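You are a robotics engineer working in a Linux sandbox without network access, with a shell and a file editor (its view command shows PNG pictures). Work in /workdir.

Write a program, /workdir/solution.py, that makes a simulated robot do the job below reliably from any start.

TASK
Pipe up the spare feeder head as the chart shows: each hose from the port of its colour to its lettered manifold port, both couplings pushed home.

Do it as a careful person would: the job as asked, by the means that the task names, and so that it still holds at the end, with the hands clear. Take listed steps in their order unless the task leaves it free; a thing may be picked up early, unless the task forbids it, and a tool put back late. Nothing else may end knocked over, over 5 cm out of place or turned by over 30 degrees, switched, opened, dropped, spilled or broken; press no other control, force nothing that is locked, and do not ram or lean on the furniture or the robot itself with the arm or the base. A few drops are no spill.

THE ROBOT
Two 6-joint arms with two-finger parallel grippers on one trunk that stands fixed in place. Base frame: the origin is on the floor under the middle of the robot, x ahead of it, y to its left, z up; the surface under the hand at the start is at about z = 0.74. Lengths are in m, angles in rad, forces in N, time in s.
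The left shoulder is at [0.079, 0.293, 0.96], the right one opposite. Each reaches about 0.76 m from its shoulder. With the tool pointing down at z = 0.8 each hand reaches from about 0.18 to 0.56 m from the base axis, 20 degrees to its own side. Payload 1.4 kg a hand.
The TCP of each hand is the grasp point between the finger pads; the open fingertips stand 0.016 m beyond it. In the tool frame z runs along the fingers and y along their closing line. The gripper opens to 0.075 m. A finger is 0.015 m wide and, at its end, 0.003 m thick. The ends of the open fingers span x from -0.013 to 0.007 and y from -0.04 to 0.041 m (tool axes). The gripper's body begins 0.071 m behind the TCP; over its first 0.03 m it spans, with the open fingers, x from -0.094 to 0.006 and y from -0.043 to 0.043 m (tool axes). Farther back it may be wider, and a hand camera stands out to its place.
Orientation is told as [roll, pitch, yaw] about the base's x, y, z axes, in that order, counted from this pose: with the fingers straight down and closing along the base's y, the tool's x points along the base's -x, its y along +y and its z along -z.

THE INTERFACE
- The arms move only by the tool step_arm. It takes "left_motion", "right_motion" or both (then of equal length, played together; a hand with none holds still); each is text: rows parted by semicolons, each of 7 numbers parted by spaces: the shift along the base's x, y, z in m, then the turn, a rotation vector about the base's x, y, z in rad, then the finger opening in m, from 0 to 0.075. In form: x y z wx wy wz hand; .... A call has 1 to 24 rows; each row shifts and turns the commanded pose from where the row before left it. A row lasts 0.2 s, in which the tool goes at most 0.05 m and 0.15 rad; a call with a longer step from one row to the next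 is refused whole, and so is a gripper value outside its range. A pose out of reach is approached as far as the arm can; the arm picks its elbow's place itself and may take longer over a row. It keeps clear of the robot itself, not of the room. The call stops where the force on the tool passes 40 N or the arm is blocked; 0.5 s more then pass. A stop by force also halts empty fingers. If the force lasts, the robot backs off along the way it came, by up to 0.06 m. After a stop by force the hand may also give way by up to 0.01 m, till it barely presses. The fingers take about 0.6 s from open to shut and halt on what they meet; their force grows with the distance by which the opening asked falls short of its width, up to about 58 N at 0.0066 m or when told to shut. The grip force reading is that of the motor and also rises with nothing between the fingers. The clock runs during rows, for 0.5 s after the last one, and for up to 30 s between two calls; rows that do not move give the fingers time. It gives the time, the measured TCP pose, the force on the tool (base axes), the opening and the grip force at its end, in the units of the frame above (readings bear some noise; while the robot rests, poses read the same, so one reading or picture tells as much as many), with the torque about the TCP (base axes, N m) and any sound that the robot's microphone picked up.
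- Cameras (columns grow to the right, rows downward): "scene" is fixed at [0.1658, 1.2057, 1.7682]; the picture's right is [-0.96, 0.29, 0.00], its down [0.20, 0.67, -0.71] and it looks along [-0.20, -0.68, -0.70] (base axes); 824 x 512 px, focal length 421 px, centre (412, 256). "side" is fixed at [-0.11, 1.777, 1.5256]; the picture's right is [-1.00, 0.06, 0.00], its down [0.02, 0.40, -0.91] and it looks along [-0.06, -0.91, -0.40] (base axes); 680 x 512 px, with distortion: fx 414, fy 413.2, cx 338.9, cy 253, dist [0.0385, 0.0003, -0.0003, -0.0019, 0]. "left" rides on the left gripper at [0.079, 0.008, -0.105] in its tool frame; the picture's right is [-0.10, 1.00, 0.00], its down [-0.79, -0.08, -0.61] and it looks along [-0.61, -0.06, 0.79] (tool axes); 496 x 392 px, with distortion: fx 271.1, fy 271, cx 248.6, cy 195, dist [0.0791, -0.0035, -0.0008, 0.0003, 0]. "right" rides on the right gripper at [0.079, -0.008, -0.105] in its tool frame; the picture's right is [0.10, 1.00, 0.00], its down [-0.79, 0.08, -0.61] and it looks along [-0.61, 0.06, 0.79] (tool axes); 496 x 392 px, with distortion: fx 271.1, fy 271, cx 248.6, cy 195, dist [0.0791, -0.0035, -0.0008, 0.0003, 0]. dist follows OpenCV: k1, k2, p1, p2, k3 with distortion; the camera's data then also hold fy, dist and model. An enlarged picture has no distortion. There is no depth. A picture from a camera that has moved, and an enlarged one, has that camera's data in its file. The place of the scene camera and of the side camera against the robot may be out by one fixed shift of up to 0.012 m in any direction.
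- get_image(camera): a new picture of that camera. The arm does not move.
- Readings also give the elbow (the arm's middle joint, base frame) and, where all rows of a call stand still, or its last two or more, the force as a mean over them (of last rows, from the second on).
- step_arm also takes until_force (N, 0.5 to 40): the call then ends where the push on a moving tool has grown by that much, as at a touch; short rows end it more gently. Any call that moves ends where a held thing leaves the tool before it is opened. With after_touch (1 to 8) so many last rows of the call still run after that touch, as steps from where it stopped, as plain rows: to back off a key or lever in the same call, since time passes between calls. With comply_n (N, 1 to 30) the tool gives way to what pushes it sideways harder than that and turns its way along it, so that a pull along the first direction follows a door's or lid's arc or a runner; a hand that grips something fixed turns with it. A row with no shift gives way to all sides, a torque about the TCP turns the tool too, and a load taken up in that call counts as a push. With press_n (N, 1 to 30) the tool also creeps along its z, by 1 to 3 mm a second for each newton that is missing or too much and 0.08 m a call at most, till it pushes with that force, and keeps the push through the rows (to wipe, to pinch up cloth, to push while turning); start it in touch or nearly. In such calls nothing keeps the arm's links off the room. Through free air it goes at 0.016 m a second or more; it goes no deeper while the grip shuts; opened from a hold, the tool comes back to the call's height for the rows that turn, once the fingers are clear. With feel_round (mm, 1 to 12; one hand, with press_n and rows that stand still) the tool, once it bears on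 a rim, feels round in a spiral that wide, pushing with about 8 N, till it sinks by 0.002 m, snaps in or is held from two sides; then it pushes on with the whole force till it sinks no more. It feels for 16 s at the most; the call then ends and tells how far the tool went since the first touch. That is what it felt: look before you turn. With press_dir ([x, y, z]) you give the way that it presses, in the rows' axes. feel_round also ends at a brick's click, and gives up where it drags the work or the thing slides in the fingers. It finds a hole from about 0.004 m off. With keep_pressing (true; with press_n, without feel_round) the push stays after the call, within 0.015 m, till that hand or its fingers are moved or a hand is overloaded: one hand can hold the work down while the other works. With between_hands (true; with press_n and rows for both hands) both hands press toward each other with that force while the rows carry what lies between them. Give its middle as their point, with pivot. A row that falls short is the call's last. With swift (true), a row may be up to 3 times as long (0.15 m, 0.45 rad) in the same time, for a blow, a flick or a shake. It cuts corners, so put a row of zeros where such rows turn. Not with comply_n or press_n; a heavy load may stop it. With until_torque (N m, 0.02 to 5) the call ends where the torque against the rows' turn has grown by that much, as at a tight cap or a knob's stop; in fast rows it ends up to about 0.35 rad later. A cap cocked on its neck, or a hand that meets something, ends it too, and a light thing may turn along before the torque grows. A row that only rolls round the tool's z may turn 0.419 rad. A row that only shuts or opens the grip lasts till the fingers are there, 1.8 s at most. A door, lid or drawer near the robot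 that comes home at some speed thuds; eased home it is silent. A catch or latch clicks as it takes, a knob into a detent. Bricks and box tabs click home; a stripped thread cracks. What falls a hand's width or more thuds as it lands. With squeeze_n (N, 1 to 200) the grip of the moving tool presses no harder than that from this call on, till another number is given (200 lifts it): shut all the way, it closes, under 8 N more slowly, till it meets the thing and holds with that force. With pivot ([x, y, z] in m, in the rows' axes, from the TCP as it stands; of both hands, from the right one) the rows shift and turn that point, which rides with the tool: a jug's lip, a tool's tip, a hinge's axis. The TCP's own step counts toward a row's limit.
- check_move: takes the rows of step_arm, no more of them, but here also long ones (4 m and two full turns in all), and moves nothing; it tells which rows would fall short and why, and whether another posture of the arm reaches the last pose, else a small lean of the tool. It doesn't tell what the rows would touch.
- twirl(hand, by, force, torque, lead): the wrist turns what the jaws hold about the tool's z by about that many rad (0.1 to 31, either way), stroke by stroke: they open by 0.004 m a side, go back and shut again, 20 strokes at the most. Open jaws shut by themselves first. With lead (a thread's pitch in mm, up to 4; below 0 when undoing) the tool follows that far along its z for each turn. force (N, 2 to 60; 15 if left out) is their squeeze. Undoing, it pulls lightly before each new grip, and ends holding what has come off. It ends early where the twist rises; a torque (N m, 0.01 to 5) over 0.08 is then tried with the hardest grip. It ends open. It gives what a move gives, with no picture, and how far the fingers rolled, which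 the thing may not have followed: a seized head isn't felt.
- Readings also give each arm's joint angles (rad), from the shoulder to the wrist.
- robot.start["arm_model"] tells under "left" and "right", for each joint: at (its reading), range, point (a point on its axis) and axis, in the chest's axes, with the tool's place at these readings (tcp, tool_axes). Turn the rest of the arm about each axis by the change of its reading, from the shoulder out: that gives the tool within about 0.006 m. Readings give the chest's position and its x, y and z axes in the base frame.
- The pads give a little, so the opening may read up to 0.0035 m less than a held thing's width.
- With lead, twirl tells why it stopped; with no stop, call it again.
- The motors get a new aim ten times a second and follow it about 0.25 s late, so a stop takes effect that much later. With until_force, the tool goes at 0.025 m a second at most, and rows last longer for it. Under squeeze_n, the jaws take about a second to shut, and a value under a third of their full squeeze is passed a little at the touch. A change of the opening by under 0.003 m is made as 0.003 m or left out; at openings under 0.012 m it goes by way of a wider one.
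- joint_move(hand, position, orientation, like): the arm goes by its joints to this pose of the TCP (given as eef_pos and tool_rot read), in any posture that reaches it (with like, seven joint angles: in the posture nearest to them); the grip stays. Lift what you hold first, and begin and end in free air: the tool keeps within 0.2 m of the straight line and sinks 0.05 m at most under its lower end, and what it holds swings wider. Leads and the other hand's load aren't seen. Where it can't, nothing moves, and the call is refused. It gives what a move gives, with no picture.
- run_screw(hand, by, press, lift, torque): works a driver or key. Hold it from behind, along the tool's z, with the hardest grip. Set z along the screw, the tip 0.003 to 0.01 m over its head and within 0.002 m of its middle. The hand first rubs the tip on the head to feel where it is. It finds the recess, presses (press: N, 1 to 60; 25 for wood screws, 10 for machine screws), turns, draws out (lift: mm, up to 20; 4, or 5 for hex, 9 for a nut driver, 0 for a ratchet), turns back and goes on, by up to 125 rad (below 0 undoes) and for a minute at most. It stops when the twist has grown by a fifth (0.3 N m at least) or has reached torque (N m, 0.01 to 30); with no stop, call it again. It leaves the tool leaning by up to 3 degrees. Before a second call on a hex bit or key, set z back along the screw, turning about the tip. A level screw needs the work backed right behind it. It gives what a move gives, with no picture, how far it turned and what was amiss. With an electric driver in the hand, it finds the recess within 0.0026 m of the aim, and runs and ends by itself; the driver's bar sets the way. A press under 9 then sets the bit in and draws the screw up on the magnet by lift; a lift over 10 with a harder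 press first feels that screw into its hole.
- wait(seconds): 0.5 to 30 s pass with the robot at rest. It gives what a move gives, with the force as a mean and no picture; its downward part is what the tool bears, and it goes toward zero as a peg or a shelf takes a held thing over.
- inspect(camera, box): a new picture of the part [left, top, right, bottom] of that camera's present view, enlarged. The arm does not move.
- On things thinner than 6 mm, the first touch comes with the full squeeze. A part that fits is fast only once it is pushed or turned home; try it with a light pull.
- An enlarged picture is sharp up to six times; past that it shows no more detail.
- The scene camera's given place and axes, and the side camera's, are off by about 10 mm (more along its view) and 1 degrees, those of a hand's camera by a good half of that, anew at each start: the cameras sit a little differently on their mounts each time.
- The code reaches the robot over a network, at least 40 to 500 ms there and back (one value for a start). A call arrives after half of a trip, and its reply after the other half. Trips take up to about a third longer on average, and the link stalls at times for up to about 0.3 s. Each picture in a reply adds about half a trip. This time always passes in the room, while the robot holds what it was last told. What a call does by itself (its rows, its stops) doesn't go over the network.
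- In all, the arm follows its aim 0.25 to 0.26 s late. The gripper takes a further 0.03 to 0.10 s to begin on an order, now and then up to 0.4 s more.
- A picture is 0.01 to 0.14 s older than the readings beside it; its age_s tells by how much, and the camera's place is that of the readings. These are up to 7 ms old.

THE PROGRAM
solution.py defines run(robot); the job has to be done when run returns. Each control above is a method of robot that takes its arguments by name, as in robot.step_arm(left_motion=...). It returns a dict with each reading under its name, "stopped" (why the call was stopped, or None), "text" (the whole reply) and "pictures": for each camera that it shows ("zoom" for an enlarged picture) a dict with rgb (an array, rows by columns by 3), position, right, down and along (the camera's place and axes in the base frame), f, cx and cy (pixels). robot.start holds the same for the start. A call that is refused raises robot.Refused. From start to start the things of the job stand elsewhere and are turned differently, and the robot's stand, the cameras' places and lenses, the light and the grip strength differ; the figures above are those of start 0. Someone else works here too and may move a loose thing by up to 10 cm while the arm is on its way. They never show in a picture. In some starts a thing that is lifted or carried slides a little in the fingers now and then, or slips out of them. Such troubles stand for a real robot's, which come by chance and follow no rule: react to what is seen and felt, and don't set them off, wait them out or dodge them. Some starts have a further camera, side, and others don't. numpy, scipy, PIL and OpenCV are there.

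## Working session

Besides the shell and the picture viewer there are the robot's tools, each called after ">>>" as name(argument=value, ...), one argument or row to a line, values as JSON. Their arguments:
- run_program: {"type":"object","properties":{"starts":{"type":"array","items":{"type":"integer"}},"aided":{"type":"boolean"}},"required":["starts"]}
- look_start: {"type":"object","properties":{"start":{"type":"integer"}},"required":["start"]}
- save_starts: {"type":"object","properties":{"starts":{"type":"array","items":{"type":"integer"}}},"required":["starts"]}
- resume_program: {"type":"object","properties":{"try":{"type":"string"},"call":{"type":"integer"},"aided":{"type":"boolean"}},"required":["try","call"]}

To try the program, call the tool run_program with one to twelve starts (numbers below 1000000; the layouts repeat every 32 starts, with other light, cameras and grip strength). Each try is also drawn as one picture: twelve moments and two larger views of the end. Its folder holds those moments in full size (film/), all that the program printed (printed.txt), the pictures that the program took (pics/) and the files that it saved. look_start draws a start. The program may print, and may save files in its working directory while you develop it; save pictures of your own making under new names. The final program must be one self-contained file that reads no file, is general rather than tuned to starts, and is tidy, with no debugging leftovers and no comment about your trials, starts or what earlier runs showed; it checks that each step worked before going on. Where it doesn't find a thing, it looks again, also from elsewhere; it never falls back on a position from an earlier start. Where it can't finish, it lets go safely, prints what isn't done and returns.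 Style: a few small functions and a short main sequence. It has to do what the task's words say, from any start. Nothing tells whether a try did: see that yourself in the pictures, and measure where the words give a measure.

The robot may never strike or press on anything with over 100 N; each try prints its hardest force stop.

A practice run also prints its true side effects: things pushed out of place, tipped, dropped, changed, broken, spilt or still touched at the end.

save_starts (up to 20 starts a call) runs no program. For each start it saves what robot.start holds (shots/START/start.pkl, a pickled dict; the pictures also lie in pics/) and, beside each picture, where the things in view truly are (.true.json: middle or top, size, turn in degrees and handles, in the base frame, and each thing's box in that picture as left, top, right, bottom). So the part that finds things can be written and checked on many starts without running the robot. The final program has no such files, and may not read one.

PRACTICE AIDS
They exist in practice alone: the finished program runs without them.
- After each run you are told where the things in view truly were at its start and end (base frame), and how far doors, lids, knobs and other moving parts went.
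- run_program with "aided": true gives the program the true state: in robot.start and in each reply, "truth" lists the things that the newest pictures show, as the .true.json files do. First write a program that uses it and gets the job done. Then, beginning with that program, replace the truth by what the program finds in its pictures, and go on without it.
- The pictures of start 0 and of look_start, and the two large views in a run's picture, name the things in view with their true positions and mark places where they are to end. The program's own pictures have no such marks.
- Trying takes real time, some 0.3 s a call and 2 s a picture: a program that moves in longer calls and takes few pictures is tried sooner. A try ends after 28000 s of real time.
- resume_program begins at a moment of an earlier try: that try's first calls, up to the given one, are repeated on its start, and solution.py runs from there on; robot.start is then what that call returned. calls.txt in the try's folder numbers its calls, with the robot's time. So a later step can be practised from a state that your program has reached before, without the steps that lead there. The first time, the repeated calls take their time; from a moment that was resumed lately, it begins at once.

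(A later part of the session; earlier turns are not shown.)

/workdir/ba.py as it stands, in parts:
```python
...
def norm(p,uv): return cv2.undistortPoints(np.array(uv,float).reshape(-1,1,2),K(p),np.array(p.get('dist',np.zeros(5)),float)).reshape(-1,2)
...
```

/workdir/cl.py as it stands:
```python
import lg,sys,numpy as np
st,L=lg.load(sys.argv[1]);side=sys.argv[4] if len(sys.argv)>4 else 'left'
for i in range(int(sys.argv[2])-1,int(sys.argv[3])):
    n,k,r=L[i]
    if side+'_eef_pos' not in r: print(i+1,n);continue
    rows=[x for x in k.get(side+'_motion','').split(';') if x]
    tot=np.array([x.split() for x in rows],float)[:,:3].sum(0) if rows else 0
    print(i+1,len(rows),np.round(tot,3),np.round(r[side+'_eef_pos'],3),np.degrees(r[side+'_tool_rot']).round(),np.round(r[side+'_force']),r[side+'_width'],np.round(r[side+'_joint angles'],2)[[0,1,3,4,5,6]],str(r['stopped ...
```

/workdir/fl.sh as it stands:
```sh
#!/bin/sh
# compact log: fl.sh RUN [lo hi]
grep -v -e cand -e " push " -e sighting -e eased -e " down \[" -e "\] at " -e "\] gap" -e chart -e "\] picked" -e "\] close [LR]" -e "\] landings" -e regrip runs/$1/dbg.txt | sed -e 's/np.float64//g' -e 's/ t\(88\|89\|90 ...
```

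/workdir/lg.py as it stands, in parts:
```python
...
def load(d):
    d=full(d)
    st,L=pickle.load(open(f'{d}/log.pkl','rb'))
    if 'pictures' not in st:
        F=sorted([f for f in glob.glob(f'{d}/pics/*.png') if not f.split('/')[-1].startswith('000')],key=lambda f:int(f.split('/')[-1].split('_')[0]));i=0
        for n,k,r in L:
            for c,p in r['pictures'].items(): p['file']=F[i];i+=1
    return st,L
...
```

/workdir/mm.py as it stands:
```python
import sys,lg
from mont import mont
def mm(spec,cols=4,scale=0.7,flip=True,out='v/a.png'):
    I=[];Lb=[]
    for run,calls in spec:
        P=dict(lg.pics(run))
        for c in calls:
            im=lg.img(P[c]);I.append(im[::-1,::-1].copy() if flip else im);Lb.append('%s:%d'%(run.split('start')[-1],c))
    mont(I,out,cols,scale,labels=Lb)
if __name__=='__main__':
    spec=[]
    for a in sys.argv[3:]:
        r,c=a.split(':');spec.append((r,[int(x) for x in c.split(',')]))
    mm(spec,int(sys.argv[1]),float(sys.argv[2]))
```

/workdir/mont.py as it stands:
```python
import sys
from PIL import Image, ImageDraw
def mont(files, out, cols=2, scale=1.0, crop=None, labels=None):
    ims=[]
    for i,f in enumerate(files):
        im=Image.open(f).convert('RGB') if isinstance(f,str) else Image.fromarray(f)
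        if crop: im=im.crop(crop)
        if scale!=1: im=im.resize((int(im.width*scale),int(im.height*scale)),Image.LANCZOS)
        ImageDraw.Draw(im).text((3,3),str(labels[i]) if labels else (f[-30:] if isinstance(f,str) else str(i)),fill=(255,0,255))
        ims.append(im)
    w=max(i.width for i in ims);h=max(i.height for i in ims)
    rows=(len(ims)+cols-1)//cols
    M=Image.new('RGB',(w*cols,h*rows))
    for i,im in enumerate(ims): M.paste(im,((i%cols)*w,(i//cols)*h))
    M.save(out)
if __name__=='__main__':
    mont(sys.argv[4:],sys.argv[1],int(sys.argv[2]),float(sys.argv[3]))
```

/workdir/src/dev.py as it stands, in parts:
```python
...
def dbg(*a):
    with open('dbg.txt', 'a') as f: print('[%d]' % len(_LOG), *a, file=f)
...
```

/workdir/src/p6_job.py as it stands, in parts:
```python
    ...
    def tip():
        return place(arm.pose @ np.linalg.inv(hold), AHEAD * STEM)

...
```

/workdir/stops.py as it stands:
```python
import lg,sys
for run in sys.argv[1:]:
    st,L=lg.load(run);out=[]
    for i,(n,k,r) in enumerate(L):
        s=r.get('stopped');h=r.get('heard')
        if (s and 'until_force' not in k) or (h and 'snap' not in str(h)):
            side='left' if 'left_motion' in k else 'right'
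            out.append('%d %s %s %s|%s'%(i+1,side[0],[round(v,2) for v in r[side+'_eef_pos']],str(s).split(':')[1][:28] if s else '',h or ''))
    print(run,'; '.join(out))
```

```bash
cd /workdir && cat > t24.py <<'E'
import re,glob,sys,numpy as np
np.set_printoptions(linewidth=200,suppress=True)
T=lambda r:[np.array([float(v) for v in m]) for m in re.findall(r'\((\S+) (\S+) (\S+) h(\S+) t(\S+?)\)',r)]
out=[]
for d in sorted(glob.glob('runs/%s_start*'%sys.argv[1])):
    st=None
    for l in open(d+'/dbg.txt'):
        m=re.match(r'\[(\d+)\] (\w+)(.*)',l)
        if not m: continue
        n,k,r=m.groups()
        if k=='find':
            col=r.split()[0]
            if st and st.get('snap'):
                t=T(r)
                if len(t)==2:
                    p=min(t,key=lambda a:abs(a[2]-40)+abs(a[4]-90)+abs(a[3])); o=t[0] if p is t[1] else t[1]
                    out.append((st['sp'],st['side'],d.split('start')[1],n,col[0],round(o[0]-p[0]-0.011,3),round((o[1]-p[1])*st['side'],3),o[2],o[3]*st['side'],o[4],st['pk'],st['roll']))
                st=None
            m=re.search(r'side(\S+)',r)
            if m: side=int(m[1])
        if k=='picked': pk=T(r)
        if k=='spread' and 'self' not in r: st={'sp':float(r.split()[0]),'side':side,'pk':'%.3f %s'%(np.linalg.norm(pk[0][:2]-pk[1][:2]),[int(a[4]) for a in pk]) if len(pk)==2 else ''}
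        if k=='sight' and st: st['roll']=re.search(r'\[(.*)\]',r)[1].split()[3]
        if k=='push' and 'True' in r and st: st['snap']=True
        if k=='set': st=None
for o in sorted(out): print(*o)
E
python t24.py 028
```

```text
0.5 1 18 229 w -0.075 0.156 9.0 36.0 90.0 0.190 [87, 90] 0.7
0.5 1 19 336 y 0.055 -0.16 40.0 -180.0 90.0 0.221 [92, 84] 0.8
0.5 1 3 311 r 0.069 0.245 24.0 75.0 41.0 0.201 [62, 90] -0.5
0.5 1 3 670 y 0.041 -0.206 40.0 -180.0 89.0 0.254 [90, 85] 1.
0.5 1 7 216 w -0.053 0.161 9.0 31.0 90.0 0.206 [81, 90] -6.1
0.75 -1 14 80 r -0.065 0.154 8.0 37.0 90.0 0.059 [90, 90] 0.1
0.75 -1 15 107 r -0.022 -0.036 8.0 -156.0 90.0 0.041 [90, 90] -18.7
0.75 -1 18 112 r -0.063 0.193 10.0 45.0 94.0 0.168 [95, 99] 21.6
0.75 -1 18 371 y -0.08 0.084 29.0 68.0 86.0 0.215 [72, 90] -5.5
0.75 -1 19 545 b -0.112 0.175 12.0 42.0 76.0 0.145 [90, 74] 7.6
0.75 -1 19 98 r -0.095 0.181 11.0 45.0 98.0 0.121 [92, 94] -5.5
0.75 -1 22 241 w 0.089 -0.087 40.0 180.0 90.0 0.153 [90, 92] 0.8
0.75 -1 22 92 r -0.046 0.088 8.0 13.0 90.0 0.097 [90, 90] 0.5
0.75 -1 3 433 w 0.065 0.209 63.0 17.0 77.0 0.150 [90, 90] 0.2
0.75 -1 3 94 r 0.054 0.112 33.0 -30.0 17.0 0.055 [85, 90] -0.3
0.75 -1 30 411 y -0.072 0.197 10.0 32.0 93.0 0.178 [95, 101] -1.8
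0.75 1 0 252 w 0.053 -0.142 40.0 -180.0 90.0 0.145 [90, 92] -0.5
0.75 1 0 417 y -0.114 0.093 11.0 21.0 73.0 0.131 [61, 90] -2.6
0.75 1 1 205 w -0.077 0.159 8.0 39.0 90.0 0.045 [90, 89] -0.
0.75 1 1 81 r -0.081 0.185 9.0 51.0 90.0 0.060 [90, 90] 0.
0.75 1 14 186 w -0.058 0.153 8.0 33.0 90.0 0.122 [90, 82] -5.3
0.75 1 14 256 y -0.059 0.134 9.0 31.0 90.0 0.061 [90, 90] 1.2
0.75 1 15 566 w -0.075 0.158 8.0 40.0 90.0 0.169 [90, 91] -0.
0.75 1 22 365 y -0.06 0.149 8.0 31.0 90.0 0.162 [90, 90] 1.2
0.75 1 26 327 y -0.058 0.144 8.0 26.0 90.0 0.169 [90, 90] 0.4
0.75 1 3 356 w -0.013 -0.06 8.0 -2.0 90.0 0.256 [27, 90] -0.1
0.75 1 30 283 y -0.055 0.232 12.0 49.0 96.0 0.103 [94, 96] -7.3
0.75 1 30 82 r 0.065 0.219 63.0 19.0 77.0 0.062 [90, 90] -0.3
0.75 1 7 301 y -0.092 0.129 8.0 13.0 90.0 0.078 [90, 90] -0.9
0.75 1 7 96 r -0.059 0.049 9.0 -169.0 90.0 0.083 [90, 90] 19.4
0.75 1 8 176 w -0.075 0.153 8.0 38.0 90.0 0.184 [83, 91] -0.
0.75 1 8 82 r -0.071 0.157 8.0 38.0 90.0 0.061 [90, 90] 3.4
1.0 -1 0 599 b -0.07 0.157 8.0 37.0 90.0 0.081 [91, 90] -0.4
1.0 -1 1 413 b -0.069 0.148 8.0 36.0 90.0 0.038 [90, 90] 0.7
1.0 -1 1 500 g -0.08 0.163 8.0 42.0 90.0 0.074 [90, 90] 0.2
1.0 -1 14 335 b -0.077 0.19 8.0 36.0 90.0 0.181 [90, 87] -1.
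1.0 -1 14 401 g -0.068 0.147 8.0 36.0 90.0 0.060 [90, 90] 3.4
1.0 -1 18 516 b -0.057 0.038 8.0 50.0 90.0 0.230 [74, 96] 1.
1.0 -1 18 618 b -0.086 0.21 9.0 29.0 90.0 0.188 [89, 65] 5.8
1.0 -1 18 679 g -0.071 0.158 9.0 40.0 90.0 0.063 [90, 90] -0.
1.0 -1 19 416 b -0.069 0.141 8.0 35.0 90.0 0.060 [90, 90] 10.9
1.0 -1 19 614 g -0.034 0.091 9.0 4.0 90.0 0.157 [90, 84] -0.3
1.0 -1 22 319 y 0.007 0.051 8.0 -32.0 90.0 0.190 [95, 90] 0.1
1.0 -1 22 419 b -0.071 0.145 8.0 37.0 90.0 0.059 [90, 90] 11.4
1.0 -1 22 517 g -0.067 0.165 8.0 45.0 90.0 0.039 [90, 90] 0.4
1.0 -1 26 397 b -0.071 0.158 9.0 37.0 90.0 0.183 [90, 89] 0.3
1.0 -1 26 483 g -0.083 0.158 8.0 40.0 90.0 0.041 [94, 90] 1.9
1.0 -1 3 478 w -0.08 0.195 8.0 43.0 90.0 0.165 [89, 90] -0.4
1.0 -1 30 482 b -0.102 0.13 9.0 22.0 90.0 0.065 [90, 90] -0.2
1.0 -1 30 549 g -0.087 0.155 9.0 39.0 90.0 0.074 [92, 93] 0.
1.0 -1 7 372 b -0.086 0.202 8.0 44.0 90.0 0.224 [90, 78] -0.1
1.0 -1 7 443 g -0.074 0.164 9.0 40.0 90.0 0.166 [90, 91] -0.7
1.0 -1 8 407 y -0.108 0.153 11.0 -159.0 76.0 0.159 [74, 91] -0.
1.0 -1 8 567 b -0.064 0.158 9.0 34.0 90.0 0.190 [90, 87] -0.3
1.0 -1 8 664 g -0.102 0.18 9.0 50.0 90.0 0.195 [86, 69] 5.9
1.0 1 0 118 r -0.058 0.16 8.0 44.0 90.0 0.170 [90, 90] -0.4
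1.0 1 0 302 w 0.067 -0.162 40.0 179.0 90.0 0.188 [90, 103] -0.
1.0 1 1 333 y -0.07 0.2 9.0 33.0 90.0 0.112 [90, 89] -0.9
1.0 1 15 279 w -0.074 0.141 8.0 38.0 90.0 0.135 [90, 90] 0.5
1.0 1 19 187 w -0.081 0.162 9.0 41.0 90.0 0.180 [91, 90] 0.
1.0 1 26 102 r -0.086 0.172 8.0 45.0 90.0 0.168 [89, 90] -0.3
1.0 1 26 182 w -0.077 0.162 8.0 40.0 90.0 0.028 [90, 90] 0.3
1.0 1 3 265 r -0.012 0.178 13.0 53.0 67.0 0.055 [68, 90] -0.6
1.0 1 30 139 r -0.034 0.166 8.0 26.0 90.0 0.099 [90, 87] -0.2
1.0 1 30 209 w -0.081 0.183 8.0 42.0 90.0 0.219 [91, 90] 0.2
```

```bash
cd /workdir && python stops.py 028_start18 028_start19 028_start30 028_start8 028_start1 028_start3 2>&1 | grep -v -i "blocked" | cut -c1-220 | head -50; python cl.py 028_start30 83 93; grep -h -E "^\[(8[0-9]|9[0-3])\]" runs/028_start30/dbg.txt | grep -v cand
```

```text
028_start18 422 l [0.27, 0.24, 0.97] |thud; 436 l [0.44, 0.36, 0.8]  the force on the tool passe|; 437 l [0.44, 0.36, 0.81]  the force on the tool passe|; 450 l [0.32, 0.23, 1.22] |pop
83 8 [ 0.002  0.057 -0.01 ] [0.327 0.348 0.974] [-1. -2.  9.] [ 1. -0.  0.] 0.0238 [-0.19  0.13  1.7   1.27  1.55 -0.04]  
84 get_image
85 12 [ 0.001 -0.228 -0.001] [0.33  0.119 0.972] [ -2.  -2. -17.] [-0.  1. -1.] 0.0238 [0.55 0.33 1.47 1.3  1.54 0.25]  
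86 get_image
87 16 [ 0.117  0.009 -0.16 ] [0.445 0.128 0.814] [ -3. -31.   4.] [ 0. -1.  0.] 0.032 [0.45 0.46 2.   0.17 1.78 0.45]  
88 7 [ 0.002 -0.    -0.021] [0.447 0.128 0.793] [ -4. -32.   4.] [-1. -0.  1.] 0.032 [0.45 0.52 2.02 0.09 1.78 0.45]  
89 2 [0. 0. 0.] [0.447 0.129 0.792] [ -4. -31.   4.] [-3.  1.  1.] 0.0158 [0.45 0.52 2.02 0.09 1.78 0.45]  
90 19 [-0.057 -0.002 -0.   ] [0.439 0.126 0.802] [ -7. -41.   9.] [ 3.  1. -9.] 0.0158 [ 0.5   0.43  2.22 -0.17  1.87  0.5 ] stopped in row 14 (left hand): the force on the tool passed  
91 24 [0.055 0.032 0.484] [0.438 0.125 0.814] [ -7. -40.   9.] [-0. -0.  0.] 0.0 [ 0.5   0.39  2.2  -0.1   1.86  0.5 ] stopped in row 3 (left hand): the force on the tool passed i 
92 2 [0. 0. 0.] [0.438 0.126 0.814] [ -7. -40.   9.] [ 0. -0.  1.] 0.0241 [ 0.5   0.39  2.2  -0.1   1.86  0.5 ]  
93 7 [-0.    0.    0.07] [0.438 0.126 0.881] [ -8. -40.   9.] [ 0. -0.  0.] 0.0241 [0.5  0.23 2.09 0.17 1.86 0.5 ]  
[82] find red [-1, 1] left [0.359  0.297  0.7479] None (0.543 0.352 63 h19 t77) (0.467 0.133 40 h-1 t90)
[84] find red [-1, 1] left [0.3595 0.357  0.7399] None (0.543 0.352 63 h19 t77) (0.467 0.133 40 h-1 t90)
[86] find red [-1, 1] left [0.3624 0.117  0.7399] None (0.543 0.352 63 h19 t77) (0.467 0.133 40 h-1 t90)
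[88] regrip (0.467 0.133 0.780 h-1 t90) None
[90] unplugged 0.0158 None stopped in row 14 (left hand): the force on the tool passed its limit at 40 N (the readings are from after the stop); the commanded pose is now the measured one
[90] landings {-1: (0.01, 0.75), 1: (0.02, 1.0)}
[90] spot [-0.08  0.1  -0.03] -29.0 0.3
[91] set down False 0.0 stopped in row 3 (left hand): the force on the tool passed its limit at 40 N (the readings are from  (0.536 0.328 72 h9 t87) (0.460 0.135 39 h-7 t94)
[93] landings {-1: (0.01, 0.75), 1: (0.02, 1.0)}
```

```bash
cd /workdir && ./fl.sh 028_start19 386 480; python mm.py 3 0.95 028_start3:478,482,488 028_start19:416,420,424
```

```text
[386] find blue L c.80 s.025 [.628 .099] h-80 -1 PLUG (.642 .100 8 h-82) (.583 .091 8 h-82)
[393] spread 1.0 [.3632 -.0379]
[399] sight fit .57 hold [6.7 -2.4 2.1 1.9 .1 .2]
[416] find blue None (.467 .172 40 h0) (.409 .031 8 h-35)
[418] find blue None (.467 .172 40 h0) (.409 .031 8 h-35)
[421] find blue L c1.02 s.025 [.375 .026] h-30 +1 PLUG (.467 .172 40 h0) (.409 .031 8 h-35)
[424] close None
[426] find blue None (.467 .172 40 h0) (.409 .031 8 h-35)
[428] find blue None (.467 .172 40 h0) (.409 .031 8 h-35)
[430] find blue L c1.10 s.054 [.357 .044] h-40 +1 (.467 .172 40 h0) (.409 .031 8 h-35)
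[437] spot [-.16 -.22 -.03] -76.0 .32
[438] set down True .0039 None (.467 .172 40 h0) (.366 -.018 10 h115 t86)
[442] find blue None (.467 .172 40 h0) (.397 .006 8 h-44)
[444] find blue None (.467 .172 40 h0) (.397 .006 8 h-44)
[447] find blue L c.34 s.025 [.365 .002] h-37 +1 PLUG (.467 .172 40 h0) (.397 .006 8 h-44)
[450] close None
[452] find blue None (.467 .172 40 h0) (.397 .006 8 h-44)
[454] find blue None (.467 .172 40 h0) (.397 .006 8 h-44)
[457] find blue L c1.00 s.054 [.348 .021] h-41 +1 (.467 .172 40 h0) (.397 .006 8 h-44)
[460] close None
[462] find blue None (.467 .172 40 h0) (.397 .006 8 h-44)
[464] find blue None (.467 .172 40 h0) (.397 .006 8 h-44)
[466] find blue None (.467 .172 40 h0) (.397 .006 8 h-44)
[470] unplugged .016 None stopped in row 13 (left hand): the force on the tool passed its limit at 42 N (the readings are from after the stop); the co
[470] spot [-.05 .28 -.03] -1.0 .23
[471] set down False .0 stopped in row 3 (left hand): the force on the tool passed its limit at 43 N (the readings are from (.459 .173 38 h-1 t96) (.4
[475] find blue L c1.00 s.054 [.37 .047] h-37 +1 (.459 .173 38 h-1 t96) (.420 .036 8 h-31)Traceback (most recent call last):
  File "/workdir/mm.py", line 14, in <module>
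    mm(spec,int(sys.argv[1]),float(sys.argv[2]))
    ~~^^^^^^^^^^^^^^^^^^^^^^^^^^^^^^^^^^^^^^^^^^
  File "/workdir/mm.py", line 8, in mm
    im=lg.img(P[c]);I.append(im[::-1,::-1].copy() if flip else im);Lb.append('%s:%d'%(run.split('start')[-1],c))
              ~^^^
KeyError: 420
```

View /workdir/v/a.png

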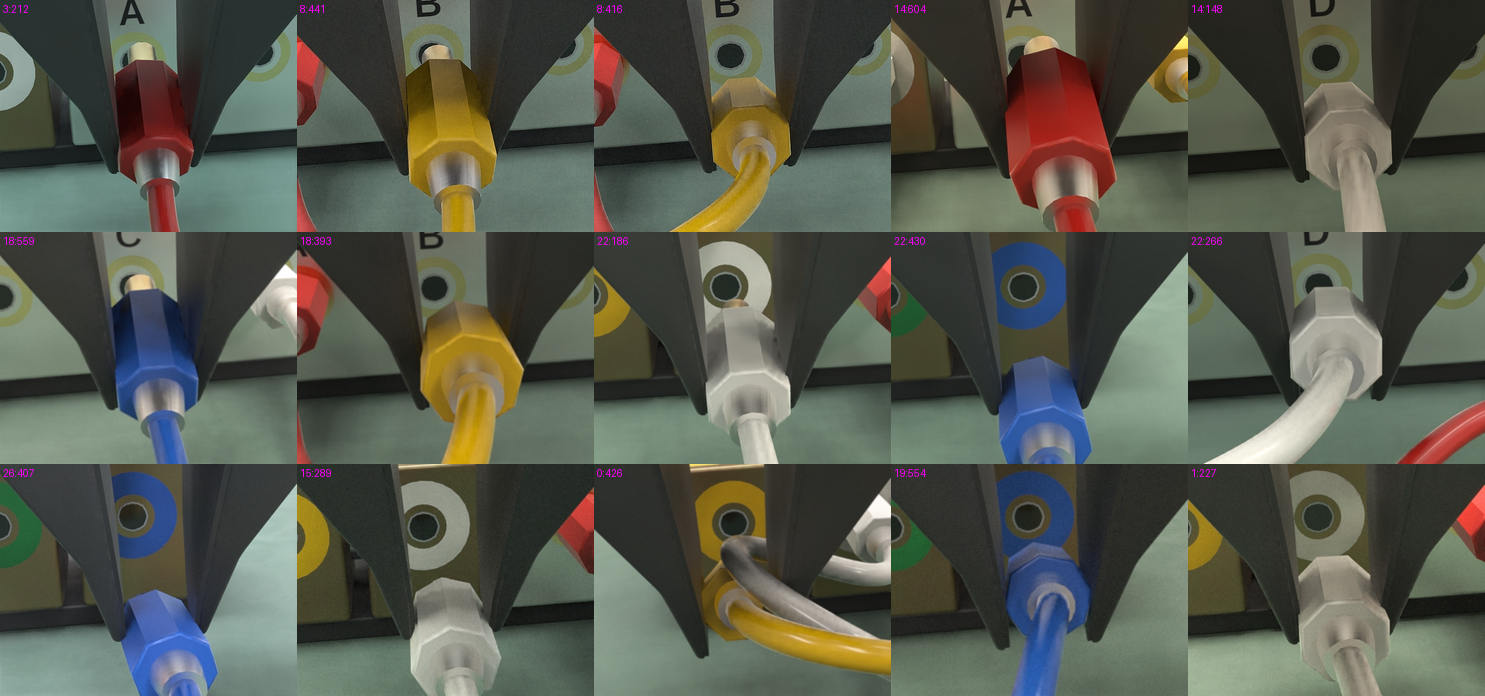

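```bash
cd /workdir && python mm.py 3 0.95 028_start3:478,482,488 028_start19:416,421,424; grep -E "^\[(416|424|450)\] cand" runs/028_start19/dbg.txt;  grep -E "^\[(478|482|488)\] cand" runs/028_start3/dbg.txt
```

```text
[424] cand blue [0.4074 0.0141] -29.0 0.83 0.57 [4, 2]
[424] cand blue [0.4065 0.0142] -30.0 0.77 0.56 [4, 2]
[450] cand blue [ 0.4064 -0.0233] -30.0 1.05 0.46 [3, 1]
[450] cand blue [ 0.4064 -0.023 ] -29.0 1.03 0.47 [3, 1]
[488] cand white [0.4201 0.0876] -56.0 0.98 0.51 [30, 1]
[488] cand white [0.4199 0.0878] -56.0 0.96 0.51 [30, 1]
```

View /workdir/v/a.png

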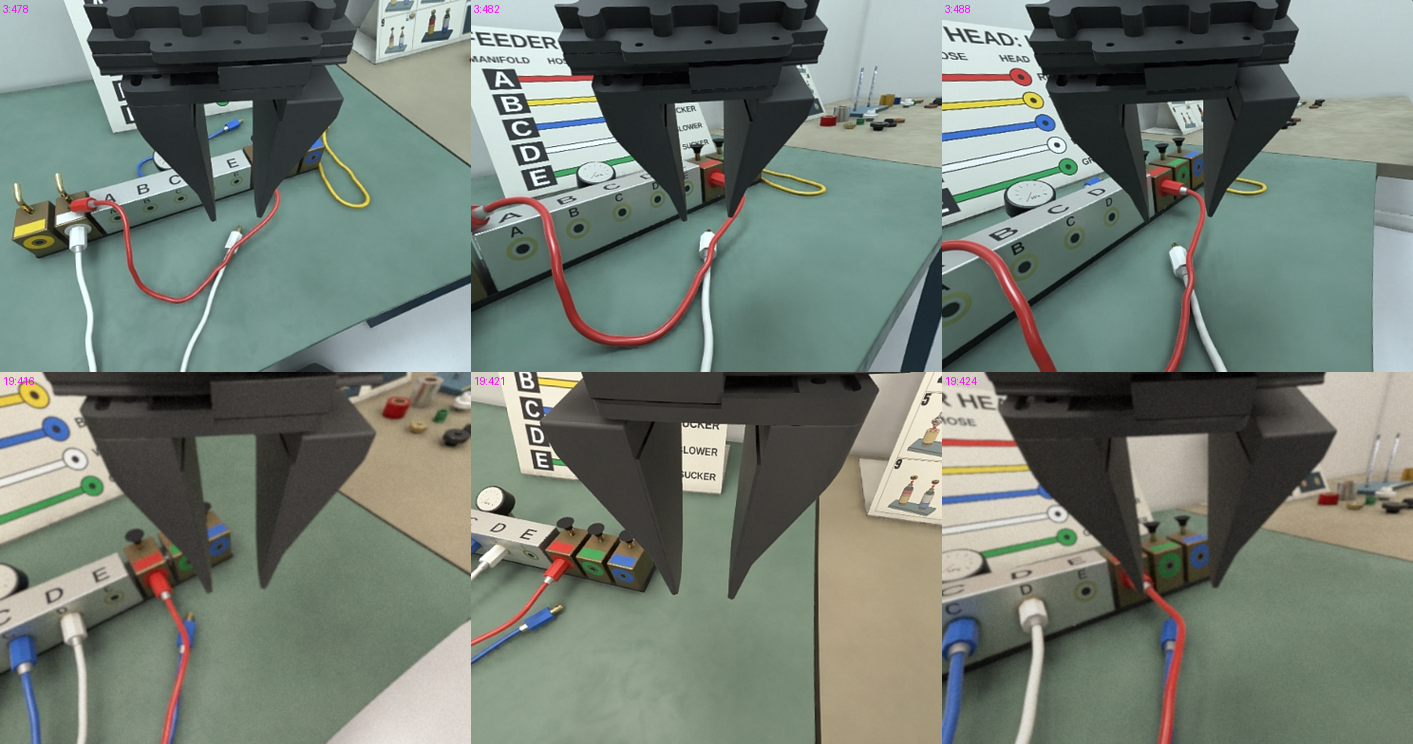

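```bash
cd /workdir && cat > t25.py <<'E'
import lg,glob,sys,numpy as np
for d in sorted(glob.glob('runs/%s_start*'%sys.argv[1])):
    st,L=lg.load(d[5:])
    ev={}
    for l in open(d+'/dbg.txt'):
        if l[0]=='[' and l[1].isdigit() and l.split()[1] not in('cand','landings','spot'): ev.setdefault(int(l[1:l.index(']')]),[]).append(l.split()[1])
    for i,(n,k,r) in enumerate(L):
        h=r.get('heard')
        if h and 'snap' not in str(h):
            prev=max(j for j in ev if j<=i); nxt=min([j for j in ev if j>i] or [0])
            print(d.split('start')[1],i+1,h,ev[prev],prev,'->',ev.get(nxt),nxt,np.round(r['left_eef_pos'],2))
E
python t25.py 028
```

```text
0 184 thud ['find'] 183 -> ['close'] 187 [0.42 0.18 1.01]
0 264 pop ['regrip'] 262 -> ['unplugged'] 264 [0.39 0.12 0.79]
0 492 pop ['set'] 490 -> ['find'] 494 [0.34 0.42 0.84]
1 424 pop ['picked'] 423 -> ['set'] 424 [0.29 0.03 0.76]
1 608 thud ['picked'] 607 -> ['set'] 609 [0.38 0.09 0.82]
1 622 pop ['picked'] 621 -> ['set'] 622 [0.31 0.11 0.79]
14 193 pop ['picked'] 192 -> ['set'] 193 [0.3  0.29 0.76]
14 587 pop ['close'] 585 -> ['down'] 588 [0.42 0.07 0.77]
14 611 pop ['regrip'] 609 -> ['unplugged'] 611 [0.39 0.03 0.79]
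15 117 thud ['set'] 114 -> ['find'] 118 [0.27 0.22 0.98]
15 530 pop ['regrip'] 528 -> ['unplugged'] 530 [0.39 0.12 0.79]
18 422 thud ['set'] 419 -> ['find'] 423 [0.27 0.24 0.97]
18 450 pop ['picked', 'spread'] 449 -> ['sight'] 455 [0.32 0.23 1.22]
19 482 pop ['picked'] 481 -> ['set'] 485 [0.39 0.05 1.24]
22 281 pop ['regrip'] 279 -> ['unplugged'] 281 [0.39 0.31 0.79]
22 680 pop ['regrip'] 678 -> ['unplugged'] 680 [0.39 0.31 0.8 ]
3 102 pop ['regrip'] 100 -> ['unplugged'] 102 [0.41 0.26 0.79]
3 103 thud, thud ['unplugged'] 102 -> ['set'] 103 [0.42 0.24 1.27]
3 273 pop ['regrip'] 271 -> ['unplugged'] 273 [0.39 0.04 0.78]
3 319 pop ['regrip'] 317 -> ['unplugged'] 319 [0.39 0.04 0.78]
3 441 pop ['regrip'] 439 -> ['unplugged'] 441 [0.39 0.31 0.79]
30 104 pop ['picked'] 103 -> ['set'] 107 [0.41 0.15 1.24]
30 369 pop ['picked', 'spread'] 368 -> ['sight'] 374 [0.37 0.45 1.27]
8 376 thud ['find'] 375 -> ['close'] 377 [0.39 0.35 0.85]
8 470 pop ['regrip'] 468 -> ['unplugged'] 470 [0.39 0.35 0.78]
```

```bash
cd /workdir && ./fl.sh 028_start0 417 530; echo; ./fl.sh 028_start1 413 432; echo; ./fl.sh 028_start14 186 200; echo;  ./fl.sh 028_start22 241 320; python cl.py 028_start0 489 494;  python cl.py 028_start1 418 425; python cl.py 028_start14 188 194
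```

```text
[417] find yellow L c1.80 s.025 [.339 .299] h25 -1 PLUG (.364 .310 11 h21 t73) (.467 .217 40 h0)
[426] sight fit .57 hold [6.2 .2 -7 .6 -16 .7]
[436] sight fit .61 hold [2.8 .1 -6.9 7.9 -16 -.2]
[447] sight fit .61 hold [4.8 .8 -7.1 3.2 -16.7 -.7]
[458] sight fit .61 hold [4.5 .3 -6.9 1.5 -16.6 -.4]
[469] sight fit .62 hold [3.9 .1 -7.1 .9 -16.5 -.2]
[480] sight fit .62 hold [3.4 -0 -6.9 .6 -16.5 -.3]
[489] spot [-.12 .26 -.03] 45.0 .0
[490] set down True .0162 None (.396 .374 30 h36 t74) (.467 .218 40 h-1)
[494] find yellow L c.08 s.025 [.305 .288] h37 -1 PLUG (.333 .303 9 h35) (.467 .218 40 h-1)
[503] sight fit .66 hold [6.2 -1.4 -1.8 12.2 -.9 -0 ]
[513] sight fit .67 hold [6.3 -1.8 -1.9 12 -.9 .1]
[529] find blue L c1.49 s.072 [.621 .185] h-83 +1 (.695 .124 8 h-91) (.635 .125 8 h-91)

[413] find blue L c2.20 s.025 [.39 .035] h-36 +1 PLUG (.467 .173 40 h0) (.409 .025 8 h-36)
[415] close None
[417] find blue L c2.14 s.072 [.355 .058] h-33 +1 (.467 .173 40 h0) (.409 .025 8 h-36)
[423] spot [-.16 -.22 -.03] -75.0 .17
[424] set down True .005 None (.467 .173 40 h0) (.315 -.031 9 h-74)
[428] find blue L c.00 s.025 [.314 -.011] h-70 +1 PLUG (.467 .173 40 h0) (.327 -.025 9 h-70)

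[186] find white L c1.39 s.054 [.379 .256] h34 -1 (.420 .280 8 h33) (.467 .127 40 h0)
[192] spot [-.16 .18 -.03] 76.0 .16
[193] set down True .0051 None (.310 .337 9 h76) (.467 .127 40 h0)
[197] find white L c.11 s.025 [.319 .298] h70 -1 PLUG (.330 .315 8 h68) (.467 .127 40 h0)

[241] find white L c.28 s.025 [.35 .239] h-84 +1 PLUG (.367 .226 14 h-97 t74) (.467 .313 40 h-180)
[243] close None
[245] find white L c1.01 s.072 [.346 .28 ] h-83 +1 (.367 .226 14 h-97 t74) (.467 .313 40 h-180)
[252] bad width .0 None
[256] find white L c1.66 s.025 [.348 .234] h-90 -1 PLUG (.362 .225 18 h-95 t83) (.467 .313 40 h-180)
[266] sight fit .48 hold [6.1 -.2 -7.8 1.8 -5 .8]
[266] spot [-.16 -.08 -.03] -75.0 1.02
[267] set down True .0162 None (.309 .123 23 h-84 t82) (.467 .312 40 h-179)
[271] find white L c.80 s.025 [.294 .144] h-90 +1 PLUG (.311 .133 10 h-83 t84) (.467 .312 40 h-179)
[273] close None
[275] find white L c1.60 s.025 [.294 .144] h-90 +1 PLUG (.311 .133 10 h-83 t84) (.467 .312 40 h-179)
[277] close None
[281] unplugged .0158 pop None
[281] spot [-.08 -.2 -.03] 3.0 .39
[285] set down True .0158 None (.377 -.232 10 h145 t93) (.387 -.033 19 h-151)
[289] find white L c.00 s.025 [.354 -.051] h20 -1 PLUG (.377 -.232 10 h146 t95) (.388 -.040 9 h-161)
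[295] spread 1.0 [.3606 .1085]
[301] sight fit .64 hold [1.1 -.5 -1.4 .1 -.3 .6]
[319] find yellow R c1.10 s.025 [.62 -.109] h32 +1 (.635 -.044 8 h28) (.653 -.095 8 h32)
489 10 [-0.04   0.002  0.008] [0.406 0.359 0.8  ] [  6. -53.  -5.] [ 1. -2. -2.] 0.016 [-0.21  0.28  2.72 -0.78  1.43 -0.18]  
490 18 [-0.07   0.06  -0.032] [0.376 0.376 0.78 ] [-17. -33.  44.] [  9. -18.   1.] 0.0162 [-0.3   0.26  2.6  -0.35  1.56  0.39]  
491 2 [0. 0. 0.] [0.371 0.382 0.777] [-14. -33.  44.] [  7. -14.   2.] 0.0336 [-0.3   0.26  2.6  -0.34  1.59  0.39]  
492 7 [-0.    -0.     0.069] [0.338 0.422 0.838] [  2. -35.  42.] [ 0.  0. -1.] 0.0321 [-0.32 -0.    2.51  0.09  1.84  0.36]  pop
493 15 [ 0.001 -0.051  0.134] [0.338 0.374 0.973] [ 3. -4.  5.] [-1.  1.  0.] 0.0241 [-0.21  0.16  1.67  1.24  1.62 -0.12]  
494 get_image
418 11 [-0.064  0.043 -0.096] [0.305 0.087 0.848] [ -3. -30. -30.] [ 0.  1. -1.] 0.0238 [0.72 0.06 2.37 0.19 1.61 0.17]  
419 get_image
420 10 [ 0.049 -0.03  -0.061] [0.354 0.057 0.787] [ -2. -31. -31.] [1. 0. 0.] 0.0238 [ 0.7   0.41  2.23 -0.03  1.62  0.14]  
421 6 [ 0.    -0.001 -0.019] [0.355 0.057 0.768] [ -2. -30. -31.] [1. 1. 1.] 0.0238 [ 0.69  0.48  2.23 -0.1   1.62  0.13]  
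422 10 [ 0.    0.   -0.02] [0.355 0.056 0.758] [ -2. -31. -31.] [-0.  1.  4.] 0.0238 [ 0.7   0.51  2.24 -0.14  1.62  0.13] stopped in row 8 (left hand): the force on the tool changed  
423 2 [0. 0. 0.] [0.355 0.056 0.759] [ -2. -31. -31.] [0. 1. 0.] 0.005 [ 0.7   0.51  2.24 -0.14  1.61  0.13]  
424 15 [-0.059 -0.035  0.004] [0.295 0.026 0.761] [ -1. -30. -73.] [0. 1. 1.] 0.005 [ 0.79  0.47  2.28 -0.07  1.31 -0.43]  pop
425 2 [0. 0. 0.] [0.296 0.024 0.762] [ -1. -31. -73.] [-1.  1.  0.] 0.024 [ 0.79  0.47  2.28 -0.08  1.31 -0.43]  
188 get_image
189 10 [ 0.061  0.014 -0.063] [0.383 0.253 0.788] [ -0. -32.  30.] [-0.  0.  0.] 0.0242 [0.25 0.28 2.4  0.03 1.94 0.68]  
190 6 [ 0.     0.001 -0.019] [0.384 0.253 0.77 ] [  0. -32.  29.] [-0. -0.  1.] 0.0246 [ 0.25  0.36  2.4  -0.04  1.95  0.68]  
191 10 [ 0.    0.   -0.02] [0.384 0.253 0.758] [  1. -32.  29.] [-1. -1.  3.] 0.0246 [ 0.26  0.4   2.41 -0.1   1.95  0.68] stopped in row 8 (left hand): the force on the tool changed  
192 2 [0. 0. 0.] [0.387 0.251 0.759] [ -0. -32.  29.] [ 2. -1.  0.] 0.0051 [ 0.26  0.4   2.41 -0.1   1.95  0.68]  
193 18 [-0.083  0.041  0.004] [0.299 0.294 0.762] [ -1. -30.  76.] [-0. -0.  0.] 0.0051 [0.22 0.28 2.54 0.3  2.1  1.53]  pop
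194 2 [0. 0. 0.] [0.3   0.294 0.762] [ -1. -30.  76.] [ 0. -1. -0.] 0.0242 [0.22 0.28 2.53 0.3  2.1  1.53]  
```

```bash
cd /workdir && ./fl.sh 028_start15 279 660 | cut -c1-120; grep -E "^\[(30[0-9]|31[0-9]|32[0-9])\] (push|at|down)" runs/028_start15/dbg.txt | cut -c1-160
```

```text
[279] find white L c.36 s.025 [.386 .255] h40 -1 PLUG (.404 .269 8 h38) (.467 .128 40 h0)
[289] sight fit .46 hold [-4.4 -5.3 .3 27.2 -1 -.5]
[289] spot [-.16 .18 -.03] 74.0 .15
[290] set down True .0164 None (.316 .321 9 h70 t87) (.467 .128 40 h0)
[294] find white L c.04 s.025 [.306 .304] h70 -1 PLUG (.316 .321 8 h72) (.467 .128 40 h0)
[303] sight fit .67 hold [3.5 -.5 -1.6 .5 1.4 1.4]
[313] sight fit .66 hold [3.6 -.3 -1.8 1.1 1.6 1 ]
[323] sight fit .65 hold [3.9 -.1 -1.7 .4 1.5 1 ]
[333] sight fit .66 hold [3.4 0 -1.3 -.1 1.8 .8]
[343] sight fit .67 hold [3.6 -.6 -1.7 .8 1.9 .9]
[353] sight fit .67 hold [3.7 -.2 -1.9 .2 1.9 .8]
[361] spot [-.14 .12 -.03] 29.0 .17
[362] set down True .0159 None (.321 .281 46 h27) (.467 .128 40 h0)
[366] find white L c.00 s.025 [.367 .258] h50 -1 PLUG (.382 .273 8 h48) (.467 .128 40 h0)
[375] sight fit .66 hold [3.4 -.6 -2.3 .9 .4 1.2]
[385] sight fit .66 hold [3.8 -.4 -2.6 1.1 .5 1.1]
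[395] sight fit .67 hold [3.8 -.5 -2.5 .9 .6 .9]
[405] sight fit .65 hold [3.7 -.4 -2.4 1.6 .6 1 ]
[415] sight fit .68 hold [3.9 -.5 -2.7 .6 .7 .8]
[425] sight fit .67 hold [4 -.5 -2.7 1.2 .7 .9]
[433] spot [-.16 .18 -.03] 74.0 .55
[434] set down True .0159 None (.320 .333 15 h74) (.467 .128 40 h0)
[438] find white L c.00 s.025 [.317 .313] h70 -1 PLUG (.328 .330 8 h69) (.467 .128 40 h0)
[447] sight fit .65 hold [4.1 -.4 -1.8 .1 1.1 .9]
[460] sight fit .66 hold [4.5 -.1 -1.8 .3 1.2 .7]
[473] sight fit .66 hold [3.9 -.3 -1.6 .2 1.4 .6]
[483] sight fit .66 hold [4.3 -.2 -1.5 .2 1.3 .7]
[493] sight fit .66 hold [4.2 -.1 -1.5 1.1 1.3 .7]
[503] sight fit .66 hold [4.2 -.1 -1.6 1.2 1.2 .8]
[511] spot [-.14 .12 -.03] 29.0 .57
[512] set down True .0159 None (.320 .281 44 h28) (.467 .128 40 h-1)
[516] find white L c.92 s.025 [.391 .24 ] h35 -1 PLUG (.410 .253 8 h36) (.467 .128 40 h-1)
[524] bad width .0046 None
[530] unplugged .0157 pop None
[530] spot [-.05 .16 -.03] -1.0 .5
[534] set down True .0157 None (.382 .499 8 h30) (.421 .332 14 h-1 t87)
[538] find white L c.00 s.025 [.4 .334] h-10 +1 PLUG (.382 .499 8 h31) (.420 .333 8 h-7)
[544] spread .75 [.3865 .3083]
[550] sight fit .62 hold [.2 -.2 -1.5 -0 .6 1.1]
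[566] find white L c.34 s.025 [.386 .273] h40 -1 PLUG (.403 .286 8 h40) (.467 .128 40 h0)
[576] sight fit .62 hold [3.8 .3 .6 -3.7 2.4 .4]
[589] sight fit .64 hold [4.6 .3 -.2 -3.4 2.5 .6]
[600] sight fit .64 hold [4.1 .2 .1 -2.9 2.7 .7]
[610] sight fit .64 hold [3.9 .1 .2 -2.3 2.7 .8]
[620] sight fit .64 hold [4 .3 0 -2.7 3 .6]
[632] sight fit .64 hold [3.9 .1 -.1 -2.3 2.9 .7]
[640] spot [-.14 .01 -.03] -1.0 .63
[641] set down True .0159 None (.331 .210 46 h0 t93) (.467 .128 40 h-1)
[645] find yellow None (.621 -.039 13 h-7 t102) (.623 -.105 10 h-16 t93)
[648] find yellow R c1.56 s.072 [.56 -.1 ] h-9 +1 (.621 -.039 13 h-7 t102) (.623 -.105 10 h-16 t93)
[655] spot [-.11 -.41 -.03] -61.0 .13
[659] set down True .0049 None (.445 -.219 11 h-61 t96) (.354 -.222 19 h-71 t94)
[305] at ring 0.73 [-0.  -0.4 -2.4] [-7.2  0.2  1. ] (0.453 0.312 0.779 h0 t89)
[306] push 0 tip [-7.1 -0.1  0.6] depth -7.1 [-7.6  0.6  8.3] None False 
[307] push 3 tip [-6.2 -0.   1.2] depth -7.1 [-8.8  0.4 10.2] None False 
[308] push 6 tip [-4.9  0.5  2.3] depth -6.5 [-10.5  -1.1   4.9] None False 
[309] push 9 tip [-0.7  0.2  4.7] depth -3.1 [-7.6  0.2 -3. ] None False 
[315] at ring 0.73 [-0.  -0.6 -2.4] [-6.2  0.2  1.4] (0.454 0.312 0.779 h1 t89)
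[316] push 0 tip [-6.1  0.7  1.4] depth -6.1 [-5.8  0.9  6.6] None False 
[317] push 3 tip [-5.1  0.9  2.5] depth -5.9 [-6.  -0.4  4.4] None False 
[318] push 6 tip [-3.6  0.8  3.7] depth -5.2 [-10.    1.6   5.3] None False 
[319] push 9 tip [-0.4  0.4  5.4] depth -2.8 [-7.3  0.  -5.9] None False 
[325] at ring 0.80 [ 0.   0.7 -2.6] [-7.8 -0.4 -2.1] (0.453 0.312 0.775 h0 t89)
[326] push 0 tip [-7.6  0.3 -3.1] depth -7.6 [-3.7 -0.2  0.7] None False 
[327] push 3 tip [-6.7  0.2 -2.5] depth -7.5 [-5.3  0.1 -1.9] None False 
[328] push 6 tip [-5.8  0.4 -2.3] depth -7.4 [-8.9  0.4  3.2] None False 
[329] push 9 tip [-4.9  0.9 -1.7] depth -7.3 [-10.3  -1.4   0.8] None False 
```

```bash
cd /workdir && cat > t26.py <<'E'
import re,glob,sys,numpy as np
for d in sorted(glob.glob('runs/%s_start*'%sys.argv[1])):
    out=[];col=''
    face=0.517 if d.endswith('26') else 0.467
    for l in open(d+'/dbg.txt'):
        m=re.match(r'\[(\d+)\] (\w+)(.*)',l)
        if not m: continue
        n,k,r=m.groups()
        if k=='find': col=r.split()[0][0]
        if k=='at':
            a=re.findall(r'\[([^\]]*)\]',r); tip=np.array(a[1].split(),float); t=re.search(r'\((\S+) (\S+) (\S+)',r)
            if t: out.append('%s%.2f:%+.0f'%(col,float(t[2]),tip[0]-(float(t[1])-face+0.014)*1000))
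    o=[x for i,x in enumerate(out) if i==0 or x[:5]!=out[i-1][:5]]
    print(d.split('start')[1],*o)
E
python t26.py 028; grep -E "sighting" runs/028_start15/dbg.txt
```

```text
0 r0.03:-1 r0.26:-3 w0.13:-2 w0.31:-4 y0.22:-4 y0.36:-7 y0.35:-4 y0.36:-5 b0.17:-2 b-0.06:-2 g0.08:-1
1 r0.03:-2 r0.26:-0 w0.13:-2 w0.31:+0 y0.22:-1 y0.36:+1 b0.17:-0 b-0.06:-2 g0.08:-1 g-0.01:-2 r0.03:-1
14 r0.26:-2 r0.03:-2 w0.13:-2 w0.31:-2 y0.22:-2 y0.36:-1 b0.17:-1 b-0.06:-3 g0.08:-1 g-0.01:-3
15 r0.26:-6 r0.03:-1 w0.13:-4 w0.31:-7 w0.13:-3 w0.31:-6
18 r0.26:-1 r0.03:-0 w0.13:-1 w0.31:-1 y0.36:-1 b0.17:-1 b-0.06:-2 g0.08:-1
19 r0.26:-0 r0.03:-1 w0.13:-2 w0.31:-0 y0.22:+0 y0.35:-0 y0.36:+1 b0.17:-1 b-0.06:-1 g0.08:-2 g-0.01:-2
22 r0.26:-3 r0.03:-3 w0.31:-4 y0.22:-3 y0.36:-4 b0.17:-3 b-0.06:-2 g0.08:-3 g-0.01:-2
26 r0.36:-5 w0.41:-4 y0.32:-3 y0.46:-4 b0.27:-2 b0.04:-1 g0.18:-1 g0.09:-0
3 r0.26:-4 r0.04:-6 r0.03:-4 r0.04:-6 r0.03:-1 w0.29:-39 w0.13:+1 w0.12:-3 y0.22:-4 y0.36:-6
30 r0.13:-2 r0.36:-2 w0.23:-2 w0.41:-1 y0.32:-2 y0.46:-1 y0.32:-2 b0.27:-1 b0.04:-3 g0.18:-2 g0.09:-2
7 r0.03:+0 r0.26:-2 w0.13:-1 w0.31:-2 y0.22:-2 y0.36:-4 b0.17:-1 b-0.06:-0 g0.08:-0 g-0.01:-2
8 r0.03:-1 r0.26:-4 w0.13:-3 w0.31:-2 y0.36:-6 b0.17:-3 b-0.06:+0 g0.08:-2
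[7] sighting left [0, 1, 2, 3, 4, 5, 6, 7, 8, 9] 0.7
[9] sighting left [0, 1, 2, 3, 4, 5, 6] 1.8
[11] sighting left [3, 4, 5, 6, 7, 8, 9] 1.2
[13] sighting left [2, 3, 4, 5, 6, 7, 8, 9] 2.8
[15] sighting left [4, 5, 6, 7, 8, 9] 4.0
[19] sighting left [2, 3, 4, 5, 6, 7, 8, 9] 0.4
[26] sighting right [3, 4, 5, 6, 7, 8, 9] 1.1
[28] sighting right [1, 2, 3, 4, 5, 6, 7, 8, 9] 1.6
[30] sighting right [5, 6, 7, 8, 9] 0.8
[32] sighting right [2, 3, 4, 5, 6, 7, 8] 2.0
[34] sighting right [5, 6, 7, 8] 1.8
```

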